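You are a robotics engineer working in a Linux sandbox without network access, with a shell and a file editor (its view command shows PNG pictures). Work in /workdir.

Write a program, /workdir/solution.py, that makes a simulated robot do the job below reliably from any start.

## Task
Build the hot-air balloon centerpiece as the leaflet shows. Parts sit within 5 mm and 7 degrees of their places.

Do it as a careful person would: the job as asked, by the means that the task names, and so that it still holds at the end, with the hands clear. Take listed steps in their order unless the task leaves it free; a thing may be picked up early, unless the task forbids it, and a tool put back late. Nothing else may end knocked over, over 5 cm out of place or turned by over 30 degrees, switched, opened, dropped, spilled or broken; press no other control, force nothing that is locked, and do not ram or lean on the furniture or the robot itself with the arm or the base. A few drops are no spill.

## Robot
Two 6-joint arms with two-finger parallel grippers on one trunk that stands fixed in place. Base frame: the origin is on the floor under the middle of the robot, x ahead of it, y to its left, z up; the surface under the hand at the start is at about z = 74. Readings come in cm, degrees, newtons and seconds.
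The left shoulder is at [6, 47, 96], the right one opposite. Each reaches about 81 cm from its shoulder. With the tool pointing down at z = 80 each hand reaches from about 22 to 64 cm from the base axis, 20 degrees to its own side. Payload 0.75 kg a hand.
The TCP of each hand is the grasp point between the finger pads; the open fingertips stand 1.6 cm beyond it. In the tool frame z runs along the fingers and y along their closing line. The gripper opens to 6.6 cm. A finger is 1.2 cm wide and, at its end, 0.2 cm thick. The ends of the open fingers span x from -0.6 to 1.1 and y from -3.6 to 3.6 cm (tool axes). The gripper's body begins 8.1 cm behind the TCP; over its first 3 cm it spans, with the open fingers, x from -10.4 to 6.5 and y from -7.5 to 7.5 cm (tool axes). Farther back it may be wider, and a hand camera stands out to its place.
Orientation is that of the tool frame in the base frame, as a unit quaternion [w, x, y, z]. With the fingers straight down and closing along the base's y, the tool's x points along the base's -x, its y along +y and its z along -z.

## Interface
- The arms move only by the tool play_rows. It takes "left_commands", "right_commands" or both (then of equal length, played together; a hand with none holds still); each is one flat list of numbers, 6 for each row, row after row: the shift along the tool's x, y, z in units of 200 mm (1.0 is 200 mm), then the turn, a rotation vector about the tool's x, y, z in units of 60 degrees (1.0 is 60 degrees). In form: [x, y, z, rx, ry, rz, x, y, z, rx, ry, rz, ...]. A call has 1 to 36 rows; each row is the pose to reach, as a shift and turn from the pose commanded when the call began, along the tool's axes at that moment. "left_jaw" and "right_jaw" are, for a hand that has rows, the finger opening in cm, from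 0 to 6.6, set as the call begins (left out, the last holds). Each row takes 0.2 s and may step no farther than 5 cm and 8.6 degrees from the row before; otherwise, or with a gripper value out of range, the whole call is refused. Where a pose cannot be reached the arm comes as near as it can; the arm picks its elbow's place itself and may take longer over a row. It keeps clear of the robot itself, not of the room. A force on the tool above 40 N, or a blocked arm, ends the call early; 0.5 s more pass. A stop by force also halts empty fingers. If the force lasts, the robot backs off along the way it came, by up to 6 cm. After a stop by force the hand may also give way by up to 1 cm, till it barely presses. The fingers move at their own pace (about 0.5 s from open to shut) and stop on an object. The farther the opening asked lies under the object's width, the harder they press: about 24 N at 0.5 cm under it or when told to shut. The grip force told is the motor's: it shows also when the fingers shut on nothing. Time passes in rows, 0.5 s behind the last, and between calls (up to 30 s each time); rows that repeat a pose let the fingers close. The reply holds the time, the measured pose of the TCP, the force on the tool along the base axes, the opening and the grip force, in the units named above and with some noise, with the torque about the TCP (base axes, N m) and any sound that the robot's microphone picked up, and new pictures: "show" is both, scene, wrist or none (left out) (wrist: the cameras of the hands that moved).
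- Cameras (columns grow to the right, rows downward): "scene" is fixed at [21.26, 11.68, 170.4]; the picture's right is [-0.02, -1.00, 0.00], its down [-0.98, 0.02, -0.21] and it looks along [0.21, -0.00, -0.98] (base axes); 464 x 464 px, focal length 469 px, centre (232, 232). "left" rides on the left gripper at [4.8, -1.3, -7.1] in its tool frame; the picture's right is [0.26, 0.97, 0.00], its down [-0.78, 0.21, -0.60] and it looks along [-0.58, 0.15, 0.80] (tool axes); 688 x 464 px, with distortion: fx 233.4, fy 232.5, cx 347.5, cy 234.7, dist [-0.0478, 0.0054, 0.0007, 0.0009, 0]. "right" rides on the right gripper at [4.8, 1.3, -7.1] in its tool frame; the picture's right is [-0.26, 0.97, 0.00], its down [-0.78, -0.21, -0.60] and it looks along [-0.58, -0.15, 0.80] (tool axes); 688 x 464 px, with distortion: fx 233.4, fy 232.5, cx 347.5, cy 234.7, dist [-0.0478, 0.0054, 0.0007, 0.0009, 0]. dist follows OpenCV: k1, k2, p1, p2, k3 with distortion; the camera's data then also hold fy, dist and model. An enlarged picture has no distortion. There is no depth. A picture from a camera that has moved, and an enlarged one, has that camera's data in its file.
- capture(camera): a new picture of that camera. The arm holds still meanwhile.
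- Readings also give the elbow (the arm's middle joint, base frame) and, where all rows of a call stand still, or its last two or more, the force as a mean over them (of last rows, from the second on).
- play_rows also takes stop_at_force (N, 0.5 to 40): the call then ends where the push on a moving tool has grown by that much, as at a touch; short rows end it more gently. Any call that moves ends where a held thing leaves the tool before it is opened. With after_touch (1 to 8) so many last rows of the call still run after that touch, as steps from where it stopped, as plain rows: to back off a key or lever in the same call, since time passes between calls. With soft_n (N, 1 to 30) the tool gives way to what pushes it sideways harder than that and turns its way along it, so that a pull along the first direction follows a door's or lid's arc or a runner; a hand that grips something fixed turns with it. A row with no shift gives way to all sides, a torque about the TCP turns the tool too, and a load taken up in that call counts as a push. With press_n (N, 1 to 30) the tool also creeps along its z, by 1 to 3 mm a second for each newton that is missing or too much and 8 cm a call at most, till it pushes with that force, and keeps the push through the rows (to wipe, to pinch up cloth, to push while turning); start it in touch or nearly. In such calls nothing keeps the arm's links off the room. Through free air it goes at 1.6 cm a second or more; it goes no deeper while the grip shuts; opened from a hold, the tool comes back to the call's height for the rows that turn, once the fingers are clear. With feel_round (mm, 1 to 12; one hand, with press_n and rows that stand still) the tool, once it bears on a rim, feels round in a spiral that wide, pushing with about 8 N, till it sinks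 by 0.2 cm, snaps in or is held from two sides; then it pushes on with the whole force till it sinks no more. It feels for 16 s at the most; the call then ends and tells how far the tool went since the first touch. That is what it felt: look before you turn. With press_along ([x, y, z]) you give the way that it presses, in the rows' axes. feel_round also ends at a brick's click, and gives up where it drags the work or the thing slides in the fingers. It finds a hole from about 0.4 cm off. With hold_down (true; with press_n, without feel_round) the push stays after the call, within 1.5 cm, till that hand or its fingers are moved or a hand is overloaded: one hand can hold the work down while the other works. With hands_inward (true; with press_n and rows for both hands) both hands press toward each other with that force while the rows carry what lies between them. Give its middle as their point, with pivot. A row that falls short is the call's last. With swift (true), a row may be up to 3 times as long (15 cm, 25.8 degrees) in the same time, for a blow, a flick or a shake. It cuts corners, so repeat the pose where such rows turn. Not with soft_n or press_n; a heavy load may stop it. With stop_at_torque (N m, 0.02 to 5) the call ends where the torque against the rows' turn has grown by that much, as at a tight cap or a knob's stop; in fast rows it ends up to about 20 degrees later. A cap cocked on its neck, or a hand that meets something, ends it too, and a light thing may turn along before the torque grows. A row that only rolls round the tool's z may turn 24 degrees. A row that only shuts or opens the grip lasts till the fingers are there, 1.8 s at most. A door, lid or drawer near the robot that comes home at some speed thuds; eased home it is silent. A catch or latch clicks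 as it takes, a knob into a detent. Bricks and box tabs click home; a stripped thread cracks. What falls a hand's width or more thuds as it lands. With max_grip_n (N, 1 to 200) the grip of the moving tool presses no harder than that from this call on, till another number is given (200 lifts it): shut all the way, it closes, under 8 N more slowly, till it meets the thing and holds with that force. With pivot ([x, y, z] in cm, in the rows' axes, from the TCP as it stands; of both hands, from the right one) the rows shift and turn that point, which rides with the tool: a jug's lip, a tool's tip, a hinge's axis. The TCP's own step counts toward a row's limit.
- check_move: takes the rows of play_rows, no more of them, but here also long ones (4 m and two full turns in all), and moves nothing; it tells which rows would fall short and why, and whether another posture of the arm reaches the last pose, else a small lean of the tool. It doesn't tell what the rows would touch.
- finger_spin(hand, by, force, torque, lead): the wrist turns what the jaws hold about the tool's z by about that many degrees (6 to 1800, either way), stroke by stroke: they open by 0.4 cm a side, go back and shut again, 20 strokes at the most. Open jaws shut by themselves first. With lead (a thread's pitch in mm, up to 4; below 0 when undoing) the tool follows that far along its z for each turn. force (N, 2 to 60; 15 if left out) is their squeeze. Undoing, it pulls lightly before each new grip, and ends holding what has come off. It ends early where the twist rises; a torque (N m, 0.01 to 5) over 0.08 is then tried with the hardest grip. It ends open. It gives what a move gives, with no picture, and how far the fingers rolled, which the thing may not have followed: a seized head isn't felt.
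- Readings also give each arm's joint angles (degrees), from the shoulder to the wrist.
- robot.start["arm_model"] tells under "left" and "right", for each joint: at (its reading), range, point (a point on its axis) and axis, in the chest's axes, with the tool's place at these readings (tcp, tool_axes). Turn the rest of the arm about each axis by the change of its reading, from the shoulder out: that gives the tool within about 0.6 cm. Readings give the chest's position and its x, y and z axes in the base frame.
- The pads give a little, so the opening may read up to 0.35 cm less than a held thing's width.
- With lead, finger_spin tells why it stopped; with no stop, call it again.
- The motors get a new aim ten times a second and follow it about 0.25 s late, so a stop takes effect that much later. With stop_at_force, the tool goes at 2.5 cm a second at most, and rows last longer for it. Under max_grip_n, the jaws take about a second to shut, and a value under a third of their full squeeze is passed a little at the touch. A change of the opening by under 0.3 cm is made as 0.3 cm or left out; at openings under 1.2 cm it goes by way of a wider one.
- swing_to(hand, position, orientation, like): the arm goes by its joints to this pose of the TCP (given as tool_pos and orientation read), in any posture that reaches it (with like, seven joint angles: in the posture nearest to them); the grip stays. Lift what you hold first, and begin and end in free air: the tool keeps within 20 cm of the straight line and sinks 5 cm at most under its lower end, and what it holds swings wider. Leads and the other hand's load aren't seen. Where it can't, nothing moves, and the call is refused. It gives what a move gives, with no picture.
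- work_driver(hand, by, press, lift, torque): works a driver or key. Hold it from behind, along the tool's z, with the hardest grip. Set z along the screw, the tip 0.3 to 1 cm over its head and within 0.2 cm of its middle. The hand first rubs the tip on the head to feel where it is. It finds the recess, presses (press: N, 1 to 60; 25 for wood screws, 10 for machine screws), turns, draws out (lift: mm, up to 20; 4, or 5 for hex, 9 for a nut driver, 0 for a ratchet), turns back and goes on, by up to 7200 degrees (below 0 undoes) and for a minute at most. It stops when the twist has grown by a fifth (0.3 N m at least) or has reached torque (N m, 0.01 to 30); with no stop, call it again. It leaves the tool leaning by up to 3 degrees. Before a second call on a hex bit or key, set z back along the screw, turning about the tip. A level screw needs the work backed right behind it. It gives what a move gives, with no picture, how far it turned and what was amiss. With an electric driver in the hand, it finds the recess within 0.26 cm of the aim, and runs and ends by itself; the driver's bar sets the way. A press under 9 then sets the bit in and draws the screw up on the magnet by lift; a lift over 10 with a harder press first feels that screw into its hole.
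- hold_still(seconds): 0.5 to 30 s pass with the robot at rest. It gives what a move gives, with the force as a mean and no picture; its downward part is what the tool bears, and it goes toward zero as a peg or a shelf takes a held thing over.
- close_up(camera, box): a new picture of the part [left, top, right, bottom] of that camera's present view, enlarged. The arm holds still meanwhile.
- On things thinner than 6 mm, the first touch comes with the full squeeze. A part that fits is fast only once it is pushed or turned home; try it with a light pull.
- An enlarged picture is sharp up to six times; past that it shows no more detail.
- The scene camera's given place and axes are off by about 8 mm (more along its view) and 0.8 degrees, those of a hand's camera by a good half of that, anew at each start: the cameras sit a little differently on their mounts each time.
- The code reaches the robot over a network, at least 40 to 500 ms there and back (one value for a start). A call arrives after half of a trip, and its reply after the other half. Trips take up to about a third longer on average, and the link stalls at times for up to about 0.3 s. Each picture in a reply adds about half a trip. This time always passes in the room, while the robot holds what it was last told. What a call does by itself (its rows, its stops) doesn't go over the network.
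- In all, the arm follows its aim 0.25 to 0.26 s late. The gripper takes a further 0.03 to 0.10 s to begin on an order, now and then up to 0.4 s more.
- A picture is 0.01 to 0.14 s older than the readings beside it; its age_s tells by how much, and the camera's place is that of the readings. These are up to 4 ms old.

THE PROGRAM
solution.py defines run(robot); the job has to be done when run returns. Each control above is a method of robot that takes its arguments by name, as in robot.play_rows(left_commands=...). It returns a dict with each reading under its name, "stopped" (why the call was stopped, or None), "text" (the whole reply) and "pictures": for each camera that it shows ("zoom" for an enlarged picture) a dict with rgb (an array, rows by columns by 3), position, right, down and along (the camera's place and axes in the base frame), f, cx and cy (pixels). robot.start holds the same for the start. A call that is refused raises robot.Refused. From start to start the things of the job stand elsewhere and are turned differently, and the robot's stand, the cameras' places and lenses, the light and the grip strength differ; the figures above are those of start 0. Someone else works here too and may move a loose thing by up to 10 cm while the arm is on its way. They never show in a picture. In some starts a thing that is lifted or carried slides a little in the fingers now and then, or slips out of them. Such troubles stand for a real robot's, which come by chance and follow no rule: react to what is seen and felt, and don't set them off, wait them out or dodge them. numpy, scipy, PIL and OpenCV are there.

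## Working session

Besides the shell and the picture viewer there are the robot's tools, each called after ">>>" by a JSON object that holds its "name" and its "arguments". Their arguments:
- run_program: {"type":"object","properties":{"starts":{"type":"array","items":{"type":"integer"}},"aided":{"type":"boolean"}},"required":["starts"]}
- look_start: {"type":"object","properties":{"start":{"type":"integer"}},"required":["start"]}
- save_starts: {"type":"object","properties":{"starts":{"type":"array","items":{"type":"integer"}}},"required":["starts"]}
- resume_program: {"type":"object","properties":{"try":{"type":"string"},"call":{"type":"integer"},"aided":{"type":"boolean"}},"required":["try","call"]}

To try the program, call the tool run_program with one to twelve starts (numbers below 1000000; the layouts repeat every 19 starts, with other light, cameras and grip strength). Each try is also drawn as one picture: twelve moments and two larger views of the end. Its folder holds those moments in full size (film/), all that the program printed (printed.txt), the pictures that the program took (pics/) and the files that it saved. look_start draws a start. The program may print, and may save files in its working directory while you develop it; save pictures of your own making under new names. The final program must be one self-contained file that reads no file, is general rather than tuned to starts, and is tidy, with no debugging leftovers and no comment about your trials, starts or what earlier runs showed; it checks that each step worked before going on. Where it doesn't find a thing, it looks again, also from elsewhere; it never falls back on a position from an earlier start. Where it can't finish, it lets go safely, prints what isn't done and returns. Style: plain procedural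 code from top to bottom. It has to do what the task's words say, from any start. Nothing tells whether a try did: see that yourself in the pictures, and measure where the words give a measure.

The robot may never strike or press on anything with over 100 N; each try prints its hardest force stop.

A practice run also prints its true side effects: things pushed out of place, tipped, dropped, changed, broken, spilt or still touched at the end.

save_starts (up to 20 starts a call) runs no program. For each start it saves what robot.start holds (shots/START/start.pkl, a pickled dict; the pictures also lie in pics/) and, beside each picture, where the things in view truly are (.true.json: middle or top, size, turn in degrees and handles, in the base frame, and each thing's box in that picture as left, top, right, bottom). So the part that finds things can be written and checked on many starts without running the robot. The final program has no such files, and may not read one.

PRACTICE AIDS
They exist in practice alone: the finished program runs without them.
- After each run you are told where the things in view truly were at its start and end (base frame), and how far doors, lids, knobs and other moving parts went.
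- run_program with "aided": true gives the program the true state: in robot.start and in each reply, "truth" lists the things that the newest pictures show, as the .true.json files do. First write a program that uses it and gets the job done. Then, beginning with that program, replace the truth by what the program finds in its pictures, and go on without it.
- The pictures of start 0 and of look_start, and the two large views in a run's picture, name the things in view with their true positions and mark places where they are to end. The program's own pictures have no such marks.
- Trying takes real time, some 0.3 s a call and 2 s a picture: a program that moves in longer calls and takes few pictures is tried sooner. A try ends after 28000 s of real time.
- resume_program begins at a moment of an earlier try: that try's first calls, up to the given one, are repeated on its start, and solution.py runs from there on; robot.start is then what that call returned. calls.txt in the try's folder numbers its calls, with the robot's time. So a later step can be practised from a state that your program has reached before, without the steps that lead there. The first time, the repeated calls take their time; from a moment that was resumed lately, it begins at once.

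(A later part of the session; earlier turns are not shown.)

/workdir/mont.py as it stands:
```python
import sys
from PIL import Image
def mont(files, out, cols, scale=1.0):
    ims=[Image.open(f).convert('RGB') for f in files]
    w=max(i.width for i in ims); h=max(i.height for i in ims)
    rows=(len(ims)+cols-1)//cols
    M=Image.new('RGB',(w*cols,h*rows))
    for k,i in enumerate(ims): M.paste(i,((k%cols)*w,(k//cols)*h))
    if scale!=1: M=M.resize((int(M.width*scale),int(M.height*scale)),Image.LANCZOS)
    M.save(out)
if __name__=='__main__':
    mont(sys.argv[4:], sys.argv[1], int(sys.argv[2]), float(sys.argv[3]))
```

>>> {"name": "run_program", "arguments": {"starts": [0,5,13], "aided": true}}

```text
start 0: the program ran to its end; ended at 98 s after 82 calls; force stops 0; side effects: none; picture: runs/005_start0/film.png
truly, at the start (base frame, cm): wooden balloon basket middle [34.8, 10.7, 76.0], turned 6.0 degrees; yellow mint cup middle [33.8, 30.9, 75.7], turned 61.0 degrees; wide blue straw middle [43.9, 31.6, 79.4], turned -90.0 degrees; wide blue straw middle [49.1, 31.6, 79.4], turned -90.0 degrees; wide blue straw middle [43.9, 26.4, 79.4], turned -90.0 degrees; wide blue straw middle [49.1, 26.4, 79.4], turned -90.0 degrees; white balloon collar middle [48.8, 0.2, 74.9], turned 168.0 degrees; striped paper balloon middle [53.0, -12.5, 81.3], turned -90.0 degrees; gold star topper middle [57.5, 24.8, 77.4], turned -90.0 degrees; small chalkboard middle [57.5, 18.2, 77.9], turned -90.0 degrees
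truly, at the end (base frame, cm): wooden balloon basket middle [34.8, 10.7, 76.0], turned 6.0 degrees; yellow mint cup middle [33.8, 30.9, 75.7], turned 61.0 degrees; wide blue straw middle [43.9, 31.6, 79.4], turned -90.0 degrees; wide blue straw middle [49.1, 31.6, 79.4], turned -90.0 degrees; wide blue straw middle [43.9, 26.4, 79.4], turned -90.0 degrees; wide blue straw middle [49.1, 26.4, 79.4], turned -90.0 degrees; white balloon collar middle [48.8, 0.2, 74.9], turned 168.0 degrees; striped paper balloon middle [53.0, -12.5, 81.3], turned -90.0 degrees; gold star topper middle [57.5, 24.8, 77.4], turned -90.0 degrees; small chalkboard middle [57.5, 18.2, 77.9], turned -90.0 degrees
, 50.6, 0.0, 17.8, 0.3, 113.2, 56.9] gap 6.59 
 t 62.0 pos [39.09 -1.32 88.2 ] err [ -1.71 -12.02  -1.8 ] rot [-0.3  0.6  0.5] F [-0.2, 1.9, 2.8] q [54.0, 49.7, 0.0, 45.4, 0.3, 85.5, 53.5] gap 6.59 
 t 63.6 pos [32.26 -1.84 86.97] err [ -1.54 -12.54  -3.03] rot [-1.7  1.3  0.6] F [5.6, 8.1, -1.3] q [59.7, 40.7, 0.0, 64.7, 0.3, 76.7, 59.0] gap 6.59 
 t 65.1 pos [34.81  2.41 87.82] err [ -1.99 -12.29  -2.18] rot [-1.1  0.9  0.6] F [-5.0, -8.8, 0.1] q [59.6, 53.7, 0.0, 38.5, 0.3, 89.2, 59.0] gap 6.59 
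 t 67.0 pos [35.08 -5.48 87.11] err [ -1.72 -12.18  -2.89] rot [-1.5  1.4  0.5] F [4.6, 7.0, -1.4] q [54.9, 37.1, 0.0, 70.9, 0.3, 74.0, 54.4] gap 6.59 
 t 69.4 pos [33.34 -1.88 87.99] err [ -1.46 -12.58  -2.01] rot [-1.3  0.7  0. ] F [-4.4, -7.1, -1.2] q [58.8, 40.7, 0.0, 62.6, 0.0, 78.2, 13.8] gap 6.59 
 t 71.9 pos [33.42 -1.76 87.97] err [ -1.38 -12.46  -2.03] rot [-0.9  0.6  0.2] F [-2.8, -2.8, 0.4] q [58.8, 40.7, 0.0, 62.6, 0.0, 77.8, -31.3] gap 6.59 
 t 74.3 pos [33.46 -1.67 87.94] err [ -1.34 -12.37  -2.06] rot [-0.7  0.4 -0. ] F [1.7, 2.1, 1.0] q [58.8, 40.8, 0.0, 62.5, 0.0, 77.6, -76.1] gap 6.59 
 t 78.0 pos [33.39 -1.66 87.92] err [ -1.41 -12.36  -2.08] rot [-0.8  0.5  0.8] F [3.0, 3.2, 1.1] q [58.8, 40.8, 0.0, 62.5, 0.1, 77.7, 12.9] gap 6.59 
 t 81.6 pos [33.32 -1.85 87.84] err [ -1.48 -12.55  -2.16] rot [-1.4  0.8  0.8] F [-2.5, -3.4, 0.2] q [58.9, 40.8, 0.0, 62.6, 0.0, 78.0, 103.1] gap 6.59 
 t 84.1 pos [33.39 -1.74 87.84] err [ -1.41 -12.44  -2.16] rot [-1.1  0.5  0.6] F [-0.4, -2.8, -0.4] q [58.9, 40.9, 0.0, 62.6, -0.1, 77.7, 148.1] gap 6.59 
 t 87.7 pos [33.28 -1.73 87.81] err [ -1.52 -12.43  -2.19] rot [-1.1  0.8 -0.2] F [-1.6, -2.2, -0.7] q [58.9, 40.9, 0.0, 62.6, 0.2, 77.9, 59.0] gap 6.59 
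 t 89.4 pos [33.35 -1.78 86.92] err [ -1.45 -12.48  -3.08] rot [-1.9  1.   0.3] F [3.4, 7.7, -0.5] q [63.8, 37.0, 0.0, 72.6, -14.5, 66.4, 68.6] gap 6.59 
 t 91.2 pos [33.06 -1.53 87.04] err [ -1.74 -12.23  -2.96] rot [-1.7  1.   0.5] F [4.1, 5.4, -2.1] q [56.1, 33.3, 0.0, 78.9, 9.8, 57.7, 51.2] gap 6.59 
 t 93.1 pos [33.02 -1.61 87.89] err [ -1.78 -12.31  -2.11] rot [-1.1  0.6  1.2] F [-6.3, -8.8, -0.2] q [54.8, 48.7, 0.0, 49.4, 11.9, 92.2, 53.1] gap 6.59 
 t 94.9 pos [33.36 -1.83 88.03] err [ -1.44 -12.53  -1.97] rot [-0.7  0.9  0.7] F [-5.9, -9.3, 0.5] q [61.4, 53.6, 0.0, 39.7, -6.9, 100.8, 60.0] gap 6.59 
 t 96.6 pos [35.07 -1.56 86.89] err [ -1.73 -12.26  -3.11] rot [-1.9  1.   0.2] F [4.6, 8.8, -2.3] q [57.5, 44.8, 0.0, 57.1, -0.2, 80.3, 57.3] gap 6.59

start 5: the program ran to its end; ended at 116 s after 82 calls; force stops 0; side effects: none; picture: runs/005_start5/film.png
truly, at the start (base frame, cm): wooden balloon basket middle [35.8, 3.2, 76.0], turned -99.0 degrees; yellow mint cup middle [58.8, 18.6, 75.7], turned 1.0 degrees; wide blue straw middle [38.9, 26.6, 79.4], turned -90.0 degrees; wide blue straw middle [44.1, 26.6, 79.4], turned -90.0 degrees; wide blue straw middle [38.9, 21.4, 79.4], turned -90.0 degrees; wide blue straw middle [44.1, 21.4, 79.4], turned -90.0 degrees; white balloon collar middle [35.2, -24.0, 74.9], turned -129.0 degrees; striped paper balloon middle [48.0, -17.5, 81.3], turned -90.0 degrees; gold star topper middle [52.5, 19.8, 77.4], turned -90.0 degrees; small chalkboard middle [52.5, 13.2, 77.9], turned -90.0 degrees
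truly, at the end (base frame, cm): wooden balloon basket middle [35.8, 3.2, 76.0], turned -99.0 degrees; yellow mint cup middle [58.8, 18.6, 75.7], turned 1.0 degrees; wide blue straw middle [38.9, 26.6, 79.4], turned -90.0 degrees; wide blue straw middle [44.1, 26.6, 79.4], turned -90.0 degrees; wide blue straw middle [38.9, 21.4, 79.4], turned -90.0 degrees; wide blue straw middle [44.1, 21.4, 79.4], turned -90.0 degrees; white balloon collar middle [35.2, -24.0, 74.9], turned -129.0 degrees; striped paper balloon middle [48.0, -17.5, 81.3], turned -90.0 degrees; gold star topper middle [52.5, 19.8, 77.4], turned -90.0 degrees; small chalkboard middle [52.5, 13.2, 77.9], turned -90.0 degrees
-2.41] rot [-0.5  0.5  0.5] F [-1.0, -1.2, -0.1] q [55.4, 52.6, 0.0, 13.6, 0.1, 114.5, 54.9] gap 6.6 
 t 72.3 pos [40.9  -2.09 87.48] err [-0.9  -5.29 -2.52] rot [-0.5  0.3  0.3] F [0.5, 1.1, 1.5] q [52.1, 51.6, 0.0, 43.3, 0.1, 85.9, 51.7] gap 6.6 
 t 74.5 pos [33.9  -2.46 86.17] err [-0.9  -5.66 -3.83] rot [-1.9  1.   0.6] F [4.8, 7.8, -1.3] q [57.9, 41.9, 0.0, 64.0, 0.0, 76.3, 57.3] gap 6.6 
 t 76.4 pos [36.61  1.68 87.15] err [-1.19 -5.52 -2.85] rot [-1.   0.6  0.5] F [-5.7, -7.9, -0.6] q [57.8, 54.8, 0.0, 37.6, 0.0, 88.8, 57.3] gap 6.6 
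 t 78.5 pos [36.7  -6.29 86.26] err [-1.1  -5.49 -3.74] rot [-1.7  1.3  0.2] F [4.7, 6.6, -1.0] q [53.0, 38.4, 0.0, 70.2, 0.0, 73.5, 52.7] gap 6.6 
 t 81.4 pos [35.   -2.6  87.33] err [-0.8  -5.8  -2.67] rot [-1.   0.6 -0.3] F [-4.1, -6.6, -0.7] q [56.9, 41.5, 0.0, 62.5, -0.1, 77.1, 12.1] gap 6.6 
 t 84.3 pos [35.   -2.56 87.31] err [-0.8  -5.76 -2.69] rot [-0.9  0.6 -0.2] F [-0.7, -2.6, 0.0] q [56.9, 41.5, 0.0, 62.5, -0.1, 77.1, -33.0] gap 6.6 
 t 87.2 pos [34.99 -2.51 87.28] err [-0.81 -5.71 -2.72] rot [-0.8  0.6 -0. ] F [-2.4, -3.0, 0.9] q [56.9, 41.5, 0.0, 62.5, -0.1, 77.0, -78.0] gap 6.6 
 t 91.5 pos [34.98 -2.5  87.23] err [-0.82 -5.7  -2.77] rot [-0.9  0.6  0.5] F [-1.8, -3.2, 0.2] q [56.9, 41.7, 0.0, 62.3, 0.0, 77.2, 11.3] gap 6.6 
 t 95.6 pos [34.98 -2.46 87.21] err [-0.82 -5.66 -2.79] rot [-0.9  0.6  0.4] F [-1.4, -2.0, 0.6] q [57.0, 41.7, 0.0, 62.3, 0.0, 77.1, 101.4] gap 6.6 
 t 98.5 pos [35.03 -2.39 87.12] err [-0.77 -5.59 -2.88] rot [-0.7  0.4  1. ] F [2.3, 2.2, 0.7] q [57.0, 41.8, 0.0, 62.4, 0.0, 76.7, 146.1] gap 6.6 
 t 102.6 pos [34.88 -2.48 87.2 ] err [-0.92 -5.68 -2.8 ] rot [-1.1  0.8  0. ] F [-4.3, -6.0, 0.3] q [57.0, 41.8, 0.0, 62.1, 0.1, 77.5, 56.9] gap 6.6 
 t 104.7 pos [34.94 -2.5  86.18] err [-0.86 -5.7  -3.82] rot [-1.6  1.1  0.4] F [3.7, 7.0, -0.6] q [61.8, 37.6, 0.0, 73.1, -14.3, 64.7, 66.7] gap 6.6 
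 t 107.0 pos [34.68 -2.25 86.23] err [-1.12 -5.45 -3.77] rot [-1.8  1.3  0.2] F [4.0, 6.3, -1.8] q [54.1, 34.7, 0.0, 78.1, 10.3, 57.7, 49.2] gap 6.6 
 t 109.3 pos [34.58 -2.27 87.27] err [-1.22 -5.47 -2.73] rot [-0.9  0.5  1. ] F [-5.8, -7.7, -1.2] q [53.1, 49.8, 0.0, 48.4, 11.7, 92.1, 51.5] gap 6.6 
 t 111.6 pos [34.9  -2.36 87.35] err [-0.9  -5.56 -2.65] rot [-0.7  0.7  0.4] F [-2.7, -5.7, 1.2] q [59.8, 54.8, 0.0, 38.7, -7.4, 100.3, 58.9] gap 6.6 
 t 113.7 pos [36.72 -2.36 86.02] err [-1.08 -5.56 -3.98] rot [-1.9  1.   0.2] F [5.5, 8.1, -1.5] q [55.5, 46.0, 0.0, 56.7, -0.2, 79.5, 55.4] gap 6.6

start 13: the program ran to its end; ended at 113 s after 82 calls; force stops 0; side effects: none; picture: runs/005_start13/film.png
truly, at the start (base frame, cm): wooden balloon basket middle [41.6, 7.7, 76.0], turned -11.0 degrees; yellow mint cup middle [52.3, -2.6, 75.7], turned -98.0 degrees; wide blue straw middle [38.9, 26.6, 79.4], turned -90.0 degrees; wide blue straw middle [44.1, 26.6, 79.4], turned -90.0 degrees; wide blue straw middle [38.9, 21.4, 79.4], turned -90.0 degrees; wide blue straw middle [44.1, 21.4, 79.4], turned -90.0 degrees; white balloon collar middle [35.9, -25.2, 74.9], turned -92.0 degrees; striped paper balloon middle [48.0, -17.5, 81.3], turned -90.0 degrees; gold star topper middle [52.5, 19.8, 77.4], turned -90.0 degrees; small chalkboard middle [52.5, 13.2, 77.9], turned -90.0 degrees; leaflet middle [74.1, 0.4, 87.3], turned -86.0 degrees
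truly, at the end (base frame, cm): wooden balloon basket middle [41.6, 7.7, 76.0], turned -11.0 degrees; yellow mint cup middle [52.3, -2.6, 75.7], turned -98.0 degrees; wide blue straw middle [38.9, 26.6, 79.4], turned -90.0 degrees; wide blue straw middle [44.1, 26.6, 79.4], turned -90.0 degrees; wide blue straw middle [38.9, 21.4, 79.4], turned -90.0 degrees; wide blue straw middle [44.1, 21.4, 79.4], turned -90.0 degrees; white balloon collar middle [35.9, -25.2, 74.9], turned -92.0 degrees; striped paper balloon middle [48.0, -17.5, 81.3], turned -90.0 degrees; gold star topper middle [52.5, 19.8, 77.4], turned -90.0 degrees; small chalkboard middle [52.5, 13.2, 77.9], turned -90.0 degrees; leaflet middle [74.1, 0.4, 87.3], turned -86.0 degrees
-0.4] q [51.1, 51.2, 0.0, 15.2, 0.1, 114.9, 50.8] gap 6.6 
 t 70.2 pos [44.15 -4.65 88.54] err [ -3.45 -12.35  -1.46] rot [-0.5  0.3  0.3] F [0.5, 0.6, 1.6] q [48.0, 51.7, 0.0, 41.0, 0.0, 87.9, 47.6] gap 6.6 
 t 72.3 pos [37.42 -5.04 87.22] err [ -3.18 -12.74  -2.78] rot [-1.7  1.3  0.6] F [4.9, 6.7, -1.3] q [53.2, 40.9, 0.0, 63.8, 0.1, 77.4, 52.5] gap 6.6 
 t 74.1 pos [40.22 -1.27 88.21] err [ -3.38 -12.97  -1.79] rot [-1.   0.8  0.6] F [-6.3, -7.9, -1.4] q [53.2, 53.1, 0.0, 38.9, 0.0, 89.2, 52.6] gap 6.6 
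 t 76.3 pos [39.93 -8.94 87.33] err [ -3.67 -12.64  -2.67] rot [-1.5  1.3  0.2] F [4.8, 5.8, -0.8] q [48.3, 37.6, 0.0, 69.6, 0.1, 74.8, 48.0] gap 6.6 
 t 79.1 pos [38.12 -5.01 88.22] err [ -3.48 -12.71  -1.78] rot [-0.8  0.7  0. ] F [-2.7, -3.4, 0.0] q [52.6, 40.5, 0.0, 62.5, 0.0, 78.2, 7.5] gap 6.6 
 t 81.9 pos [38.18 -5.02 88.24] err [ -3.42 -12.72  -1.76] rot [-0.9  0.6  0. ] F [-0.3, -0.4, -0.1] q [52.6, 40.5, 0.0, 62.4, -0.1, 78.1, -37.4] gap 6.6 
 t 84.8 pos [38.11 -4.99 88.15] err [ -3.49 -12.69  -1.85] rot [-0.8  0.8 -0.1] F [1.7, 0.4, 0.6] q [52.6, 40.6, 0.0, 62.5, 0.1, 78.0, -82.4] gap 6.6 
 t 88.9 pos [38.02 -5.09 88.14] err [ -3.58 -12.79  -1.86] rot [-1.1  0.9  0.9] F [-2.7, -4.5, -0.2] q [52.6, 40.6, 0.0, 62.5, 0.1, 78.4, 6.6] gap 6.6 
 t 92.9 pos [37.99 -5.09 88.01] err [ -3.61 -12.79  -1.99] rot [-1.1  1.1  0.7] F [-2.1, -3.3, 0.2] q [52.6, 40.6, 0.0, 62.7, 0.2, 78.1, 96.8] gap 6.6 
 t 95.7 pos [38.12 -5.03 88.04] err [ -3.48 -12.73  -1.96] rot [-1.   0.6  1. ] F [-0.2, 0.8, 0.5] q [52.6, 40.6, 0.0, 62.6, 0.0, 77.9, 141.7] gap 6.6 
 t 99.8 pos [38.03 -5.14 88.01] err [ -3.57 -12.84  -1.99] rot [-1.1  0.9  0.2] F [-3.6, -5.1, -1.2] q [52.6, 40.6, 0.0, 62.7, 0.0, 78.2, 52.3] gap 6.6 
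 t 101.8 pos [38.14 -5.15 87.23] err [ -3.46 -12.85  -2.77] rot [-1.7  1.2  0.6] F [4.6, 5.2, -0.4] q [57.1, 35.5, 0.0, 74.7, -13.8, 64.2, 61.7] gap 6.6 
 t 104.1 pos [37.88 -5.   87.28] err [ -3.72 -12.7   -2.72] rot [-1.4  1.3  0.3] F [4.3, 5.1, -2.0] q [49.1, 33.4, 0.0, 78.2, 11.5, 59.5, 43.8] gap 6.6 
 t 106.3 pos [37.88 -4.96 88.24] err [ -3.72 -12.66  -1.76] rot [-0.8  0.6  0.9] F [-6.1, -6.4, -0.6] q [48.7, 49.3, 0.0, 47.5, 11.1, 94.3, 47.6] gap 6.6 
 t 108.6 pos [38.15 -5.07 88.28] err [ -3.45 -12.77  -1.72] rot [-0.7  0.6  0.5] F [-5.2, -8.5, -0.8] q [55.7, 52.5, 0.0, 41.4, -8.4, 99.4, 54.6] gap 6.6 
 t 110.5 pos [40.16 -5.07 87.03] err [ -3.44 -12.77  -2.97] rot [-1.8  1.3  0. ] F [5.3, 7.4, -0.1] q [50.9, 45.1, 0.0, 56.3, -0.1, 80.8, 50.8] gap 6.6
```

```bash
cd /workdir; python3 mont.py tmp/m2.png 6 0.4 $(ls runs/005_start5/pics/*zoom.png | head -24)
```

```text
(no output)
```

View /workdir/tmp/m2.png

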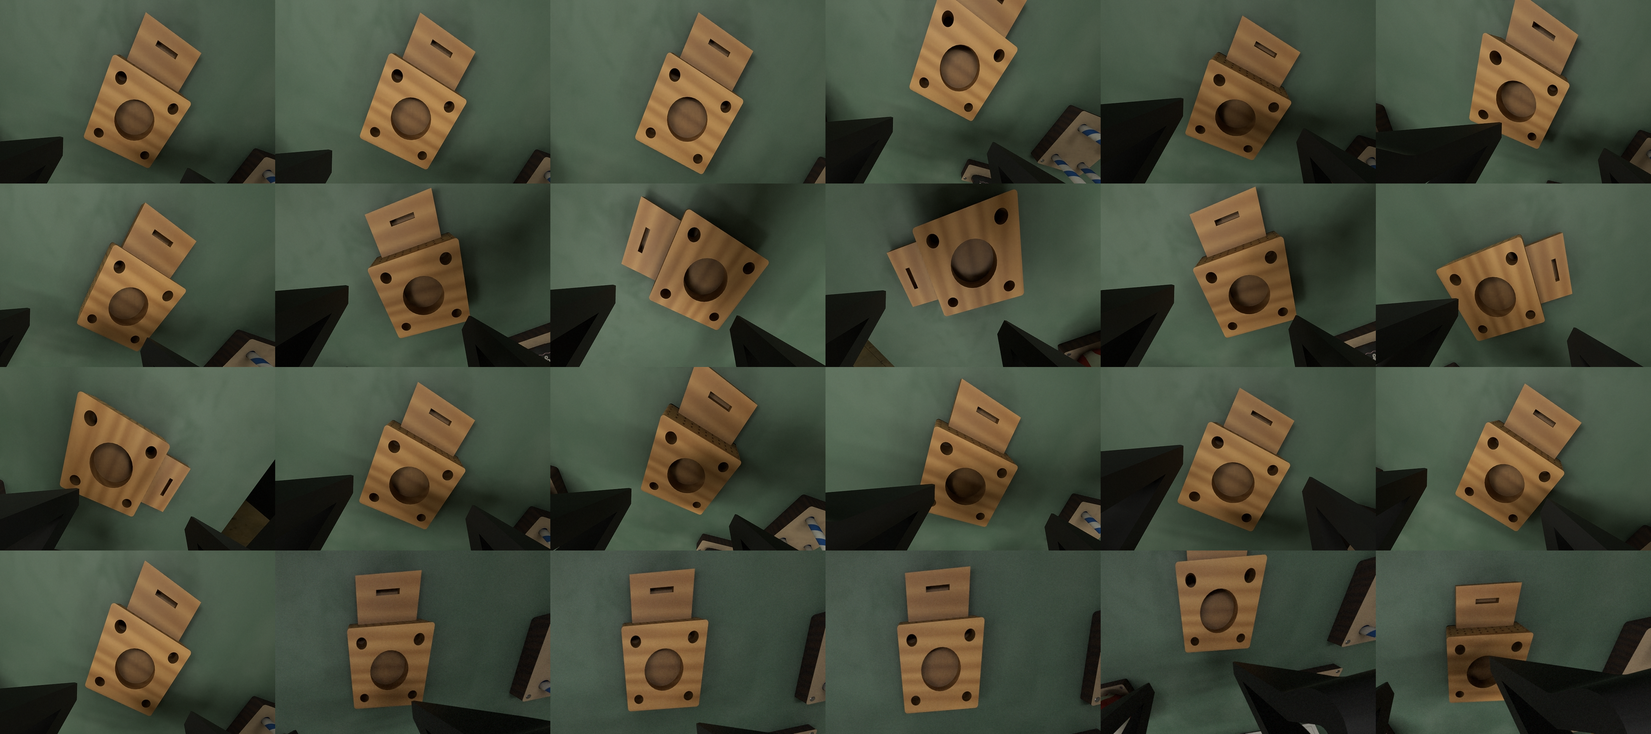

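```bash
cd /workdir; cat > vis0.py <<'EOF'
import numpy as np, cv2
from scipy.spatial.transform import Rotation as Rot
def rotv(w): return cv2.Rodrigues(np.asarray(w,float))[0]
def rotz(a): return rotv([0,0,np.radians(a)])
def camaxes(pic):
    u,_,v=np.linalg.svd(np.array([pic['right'],pic['down'],pic['along']],float).T); return u@v
def view(pic):
    L=np.log(pic['rgb'].astype(np.float32)+10)
    ok=pic['rgb'].max(2)>0
    return dict(rgb=pic['rgb'],L=L,p=np.array(pic['position'],float),R=camaxes(pic),f=pic['f'],c=np.array([pic['cx'],pic['cy']])-0.5)
def project(V,P):
    q=(P-V['p'])@V['R']
    return q[...,:2]/q[...,2:]*V['f']+V['c']
DARK=np.array([1/3,1/3,1/3]); WOOD=np.array([1.3,-0.8,0.0])
def line(a,b,w,n):
    a=np.array(a,float);b=np.array(b,float); t=(np.arange(n)[:,None]+0.5)/n
    return np.hstack([a+(b-a)*t,np.tile((b-a)/np.linalg.norm(b-a),(n,1)),np.tile(w,(n,1))])
def ring(c,r,w,n,sg=1):
    a=(np.arange(n)+0.5)*2*np.pi/n
    return np.hstack([np.array(c)+r*np.c_[np.cos(a),np.sin(a),0*a],sg*np.c_[-np.sin(a),np.cos(a),0*a],np.tile(w,(n,1))])
def rect(x0,x1,y0,y1,z,w,n,cut=0,sg=1):
    E=np.vstack([line((x0+cut,y0,z),(x1-cut,y0,z),w,n[0]),line((x1,y0+cut,z),(x1,y1-cut,z),w,n[1]),line((x1-cut,y1,z),(x0+cut,y1,z),w,n[0]),line((x0,y1-cut,z),(x0,y0+cut,z),w,n[1])])
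    E[:,3:6]*=sg; return E
def normals(V,P,T):
    u=project(V,P); t=project(V,P+0.01*T)-u; t/=np.linalg.norm(t,axis=1)[:,None]+1e-12
    return u,np.c_[-t[:,1],t[:,0]],t
def find_edges(V,u,n,t,W,reach):
    s=max(1.0,reach/8); k=np.arange(-reach-2*s,reach+2*s+1e-6,s/2)
    key=('L',round(s,1))
    if key not in V: V[key]=cv2.GaussianBlur(V['L'],(0,0),0.7*s)
    prof=0
    for o in (-1.5,0,1.5):
        g=(u[:,None]+n[:,None]*k[None,:,None]+t[:,None]*o*s).astype(np.float32)
        prof=prof+cv2.remap(V[key],g[...,0],g[...,1],cv2.INTER_LINEAR,borderMode=cv2.BORDER_REPLICATE)/3
    d=np.einsum('nkc,nc->nk',prof[:,:-4]-prof[:,4:],W); k=k[2:-2]
    peak=np.zeros(d.shape,bool); peak[:,1:-1]=(d[:,1:-1]>=d[:,:-2])&(d[:,1:-1]>d[:,2:])
    sc=np.where(peak,np.minimum(d,0.35)*np.exp(-0.5*(k/reach)**2*1.5),0)
    i=np.clip(sc.argmax(1),1,len(k)-2); r=np.arange(len(u))
    a,b,c=d[r,i-1],d[r,i],d[r,i+1]
    off=k[i]+np.clip(0.5*(a-c)/np.minimum(a-2*b+c,-1e-6),-1,1)*s/2
    H,Wd=V['L'].shape[:2]
    inside=(u[:,0]>3)&(u[:,0]<Wd-4)&(u[:,1]>3)&(u[:,1]<H-4)
    return off,np.where(inside&(sc[r,i]>0),np.clip((b-0.04)/0.12,0,1),0)
def fit(Vs,model,x0,sig,reaches=(16,8,4,3),xp=None):
    x=np.array(x0,float); sig=np.array(sig,float); xp=x.copy() if xp is None else xp
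    for reach in reaches:
        obs=[]
        for V in Vs:
            E=model(x,V); u,n,t=normals(V,E[:,:3],E[:,3:6]); off,w=find_edges(V,u,n,t,E[:,6:9],reach)
            obs.append((u+n*off[:,None],n,w))
        w0=np.concatenate([o[2] for o in obs])
        res=lambda x:np.concatenate([((project(V,model(x,V)[:,:3])-o[0])*o[1]).sum(1) for V,o in zip(Vs,obs)])
        r=res(x); J=np.array([(res(x+1e-3*sig*e)-r)/1e-3 for e in np.eye(len(x))]).T
        z=np.zeros(len(x)); z0=(x-xp)/sig
        for c in (reach/2,reach/3,reach/4,reach/5,reach/5):
            w=w0/(1+((r+J@z)/c)**2)**2/max(c,1)**2/4
            A=J.T@(J*w[:,None])+np.eye(len(x)); z=np.linalg.solve(A,-J.T@(w*r)-z0)
        x=x+z*sig; r=r+J@z
    good=(np.abs(r)<1.2)&(w0>0.3)
    return x,dict(q=good.mean(),rms=np.sqrt(np.mean(r[good]**2)) if good.any() else 9,sd=np.sqrt(np.diag(np.linalg.inv(A)))*sig,good=good,r=r,obs=obs)
def place(E,p,R):
    return np.hstack([E[:,:3]@R.T+p,E[:,3:6]@R.T,E[:,6:]])
def search(V,E,p,R,span,yaws=(0,),step=None):
    px=V['f']/((p-V['p'])@V['R'][:,2]); step=step or span/14
    s=max(1,0.7*step*px); B=cv2.GaussianBlur(V['L'],(0,0),s)
    G=np.concatenate([cv2.Sobel(B,-1,1,0),cv2.Sobel(B,-1,0,1)],2)*s*0.31
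    g=np.arange(-span,span+1e-6,step); D=np.array([(a,b,0) for a in g for b in g]); best=(-9,)
    H,W=B.shape[:2]
    for y in yaws:
        Ry=rotz(y)@R; F=place(E,p,Ry); u,n,t=normals(V,F[:,:3],F[:,3:6])
        U=np.rint(project(V,F[None,:,:3]+D[:,None])).astype(int)
        ins=(U[...,0]>=0)&(U[...,0]<W)&(U[...,1]>=0)&(U[...,1]<H)
        v=-np.einsum('dnc,nc->dn',G[U[...,1].clip(0,H-1),U[...,0].clip(0,W-1)],np.hstack([F[:,6:9]*n[:,:1],F[:,6:9]*n[:,1:]]))
        sc=(np.clip(v/0.3,-0.5,1)*ins).mean(1); i=sc.argmax()
        if sc[i]>best[0]: best=(sc[i],p+D[i],Ry)
    return best
def draw(V,E,good=None,scale=1):
    im=cv2.resize(V['rgb'][...,::-1].copy(),None,fx=scale,fy=scale,interpolation=cv2.INTER_CUBIC)
    for i,u in enumerate(project(V,E[:,:3])):
        cv2.circle(im,tuple(int(v) for v in np.clip(((u+0.5)*scale-0.5)*16,-1e6,1e6)),16,(0,255,0) if good is None or good[i] else (255,0,255),-1,cv2.LINE_AA,4)
    return im
def rigid(E,p,R): return lambda x,V: place(E,p+x[:3],rotv(x[3:6])@R)
EOF
cat > cal1.py <<'EOF'
from vis0 import *
import pickle,sys
from devlib import pose,joints
def basket(g):
    a,hr,wr,pw,pz,py,sy,sl,sw=g
    E=[rect(-4.1,4.1,-4.1,4.1,0,WOOD,(12,12),0.5),ring((0,0,0),wr,DARK,32,-1)]
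    E+=[ring((i*a,j*a,0),hr,DARK,14,-1) for i in(-1,1) for j in(-1,1)]
    E+=[line((-pw,py,pz),(pw,py,pz),WOOD,10),line((pw,py,pz),(pw,-5,pz),WOOD,5),line((-pw,-5,pz),(-pw,py,pz),WOOD,5),rect(-sl,sl,sy-sw,sy+sw,pz,DARK,(6,2),0.08,-1)]
    return np.vstack(E)
g0=np.array([2.83,0.54,2.05,3.0,-2.4,-7.8,-6.3,1.12,0.23])
if __name__=='__main__':
  out=[];ims=[]
  for run in ('005_start0','005_start5','005_start13'):
    log=pickle.load(open(f'runs/{run}/log.pkl','rb')); G=[]
    for k,l in enumerate(log):
        V=view(l['pic']); t=[t for t in log[0]['truth'] if 'basket' in t['name']][0]
        R=rotz(t['yaw']); p=np.array(t['centre'])+R@[0,1.85,2]
        E=basket(g0); sc,p1,R1=search(V,E,p,R,3,(-5,0,5))
        x,info=fit([V],rigid(E,p1,R1),np.zeros(6),[1,1,1,.08,.08,.08],(20,12,8,4,3))
        p1=p1+x[:3];R1=rotv(x[3:])@R1
        x,info=fit([V],lambda x,V:place(basket(x[6:]),p1+x[:3],rotv(x[3:6])@R1),np.r_[np.zeros(6),g0],[1,1,1,.08,.08,.08]+[0.1]*9,(8,4,3,3))
        p1=p1+x[:3];R1=rotv(x[3:6])@R1
        if info['q']>0.75: G.append(x[6:])
        if k%8==0 and len(ims)<6: ims.append(draw(V,place(basket(x[6:]),p1,R1),info['good']))
        out.append((run,k,l,p,R,p1,R1,info['q']))
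    print(run,len(G),np.round(np.median(G,0),3),np.round(np.std(G,0),3))
  cv2.imwrite('tmp/a.png',np.vstack([np.hstack(ims[:2]),np.hstack(ims[2:4])]))
  pickle.dump(out,open('tmp/cal1.pkl','wb'))
EOF
time python3 cal1.py
```

```text
005_start0 27 [ 2.791  0.521  2.036  3.004 -2.427 -7.786 -6.337  1.116  0.232] [0.007 0.014 0.013 0.01  0.014 0.016 0.036 0.008 0.033]
005_start5 36 [ 2.789  0.512  2.028  2.998 -2.413 -7.787 -6.3    1.113  0.23 ] [0.002 0.004 0.004 0.005 0.014 0.012 0.028 0.004 0.028]
005_start13 23 [ 2.789  0.507  2.024  2.997 -2.412 -7.772 -6.347  1.106  0.276] [0.003 0.005 0.005 0.005 0.013 0.019 0.03  0.008 0.03 ]
real	0m50.785s
user	0m48.874s
sys	0m1.638s
```

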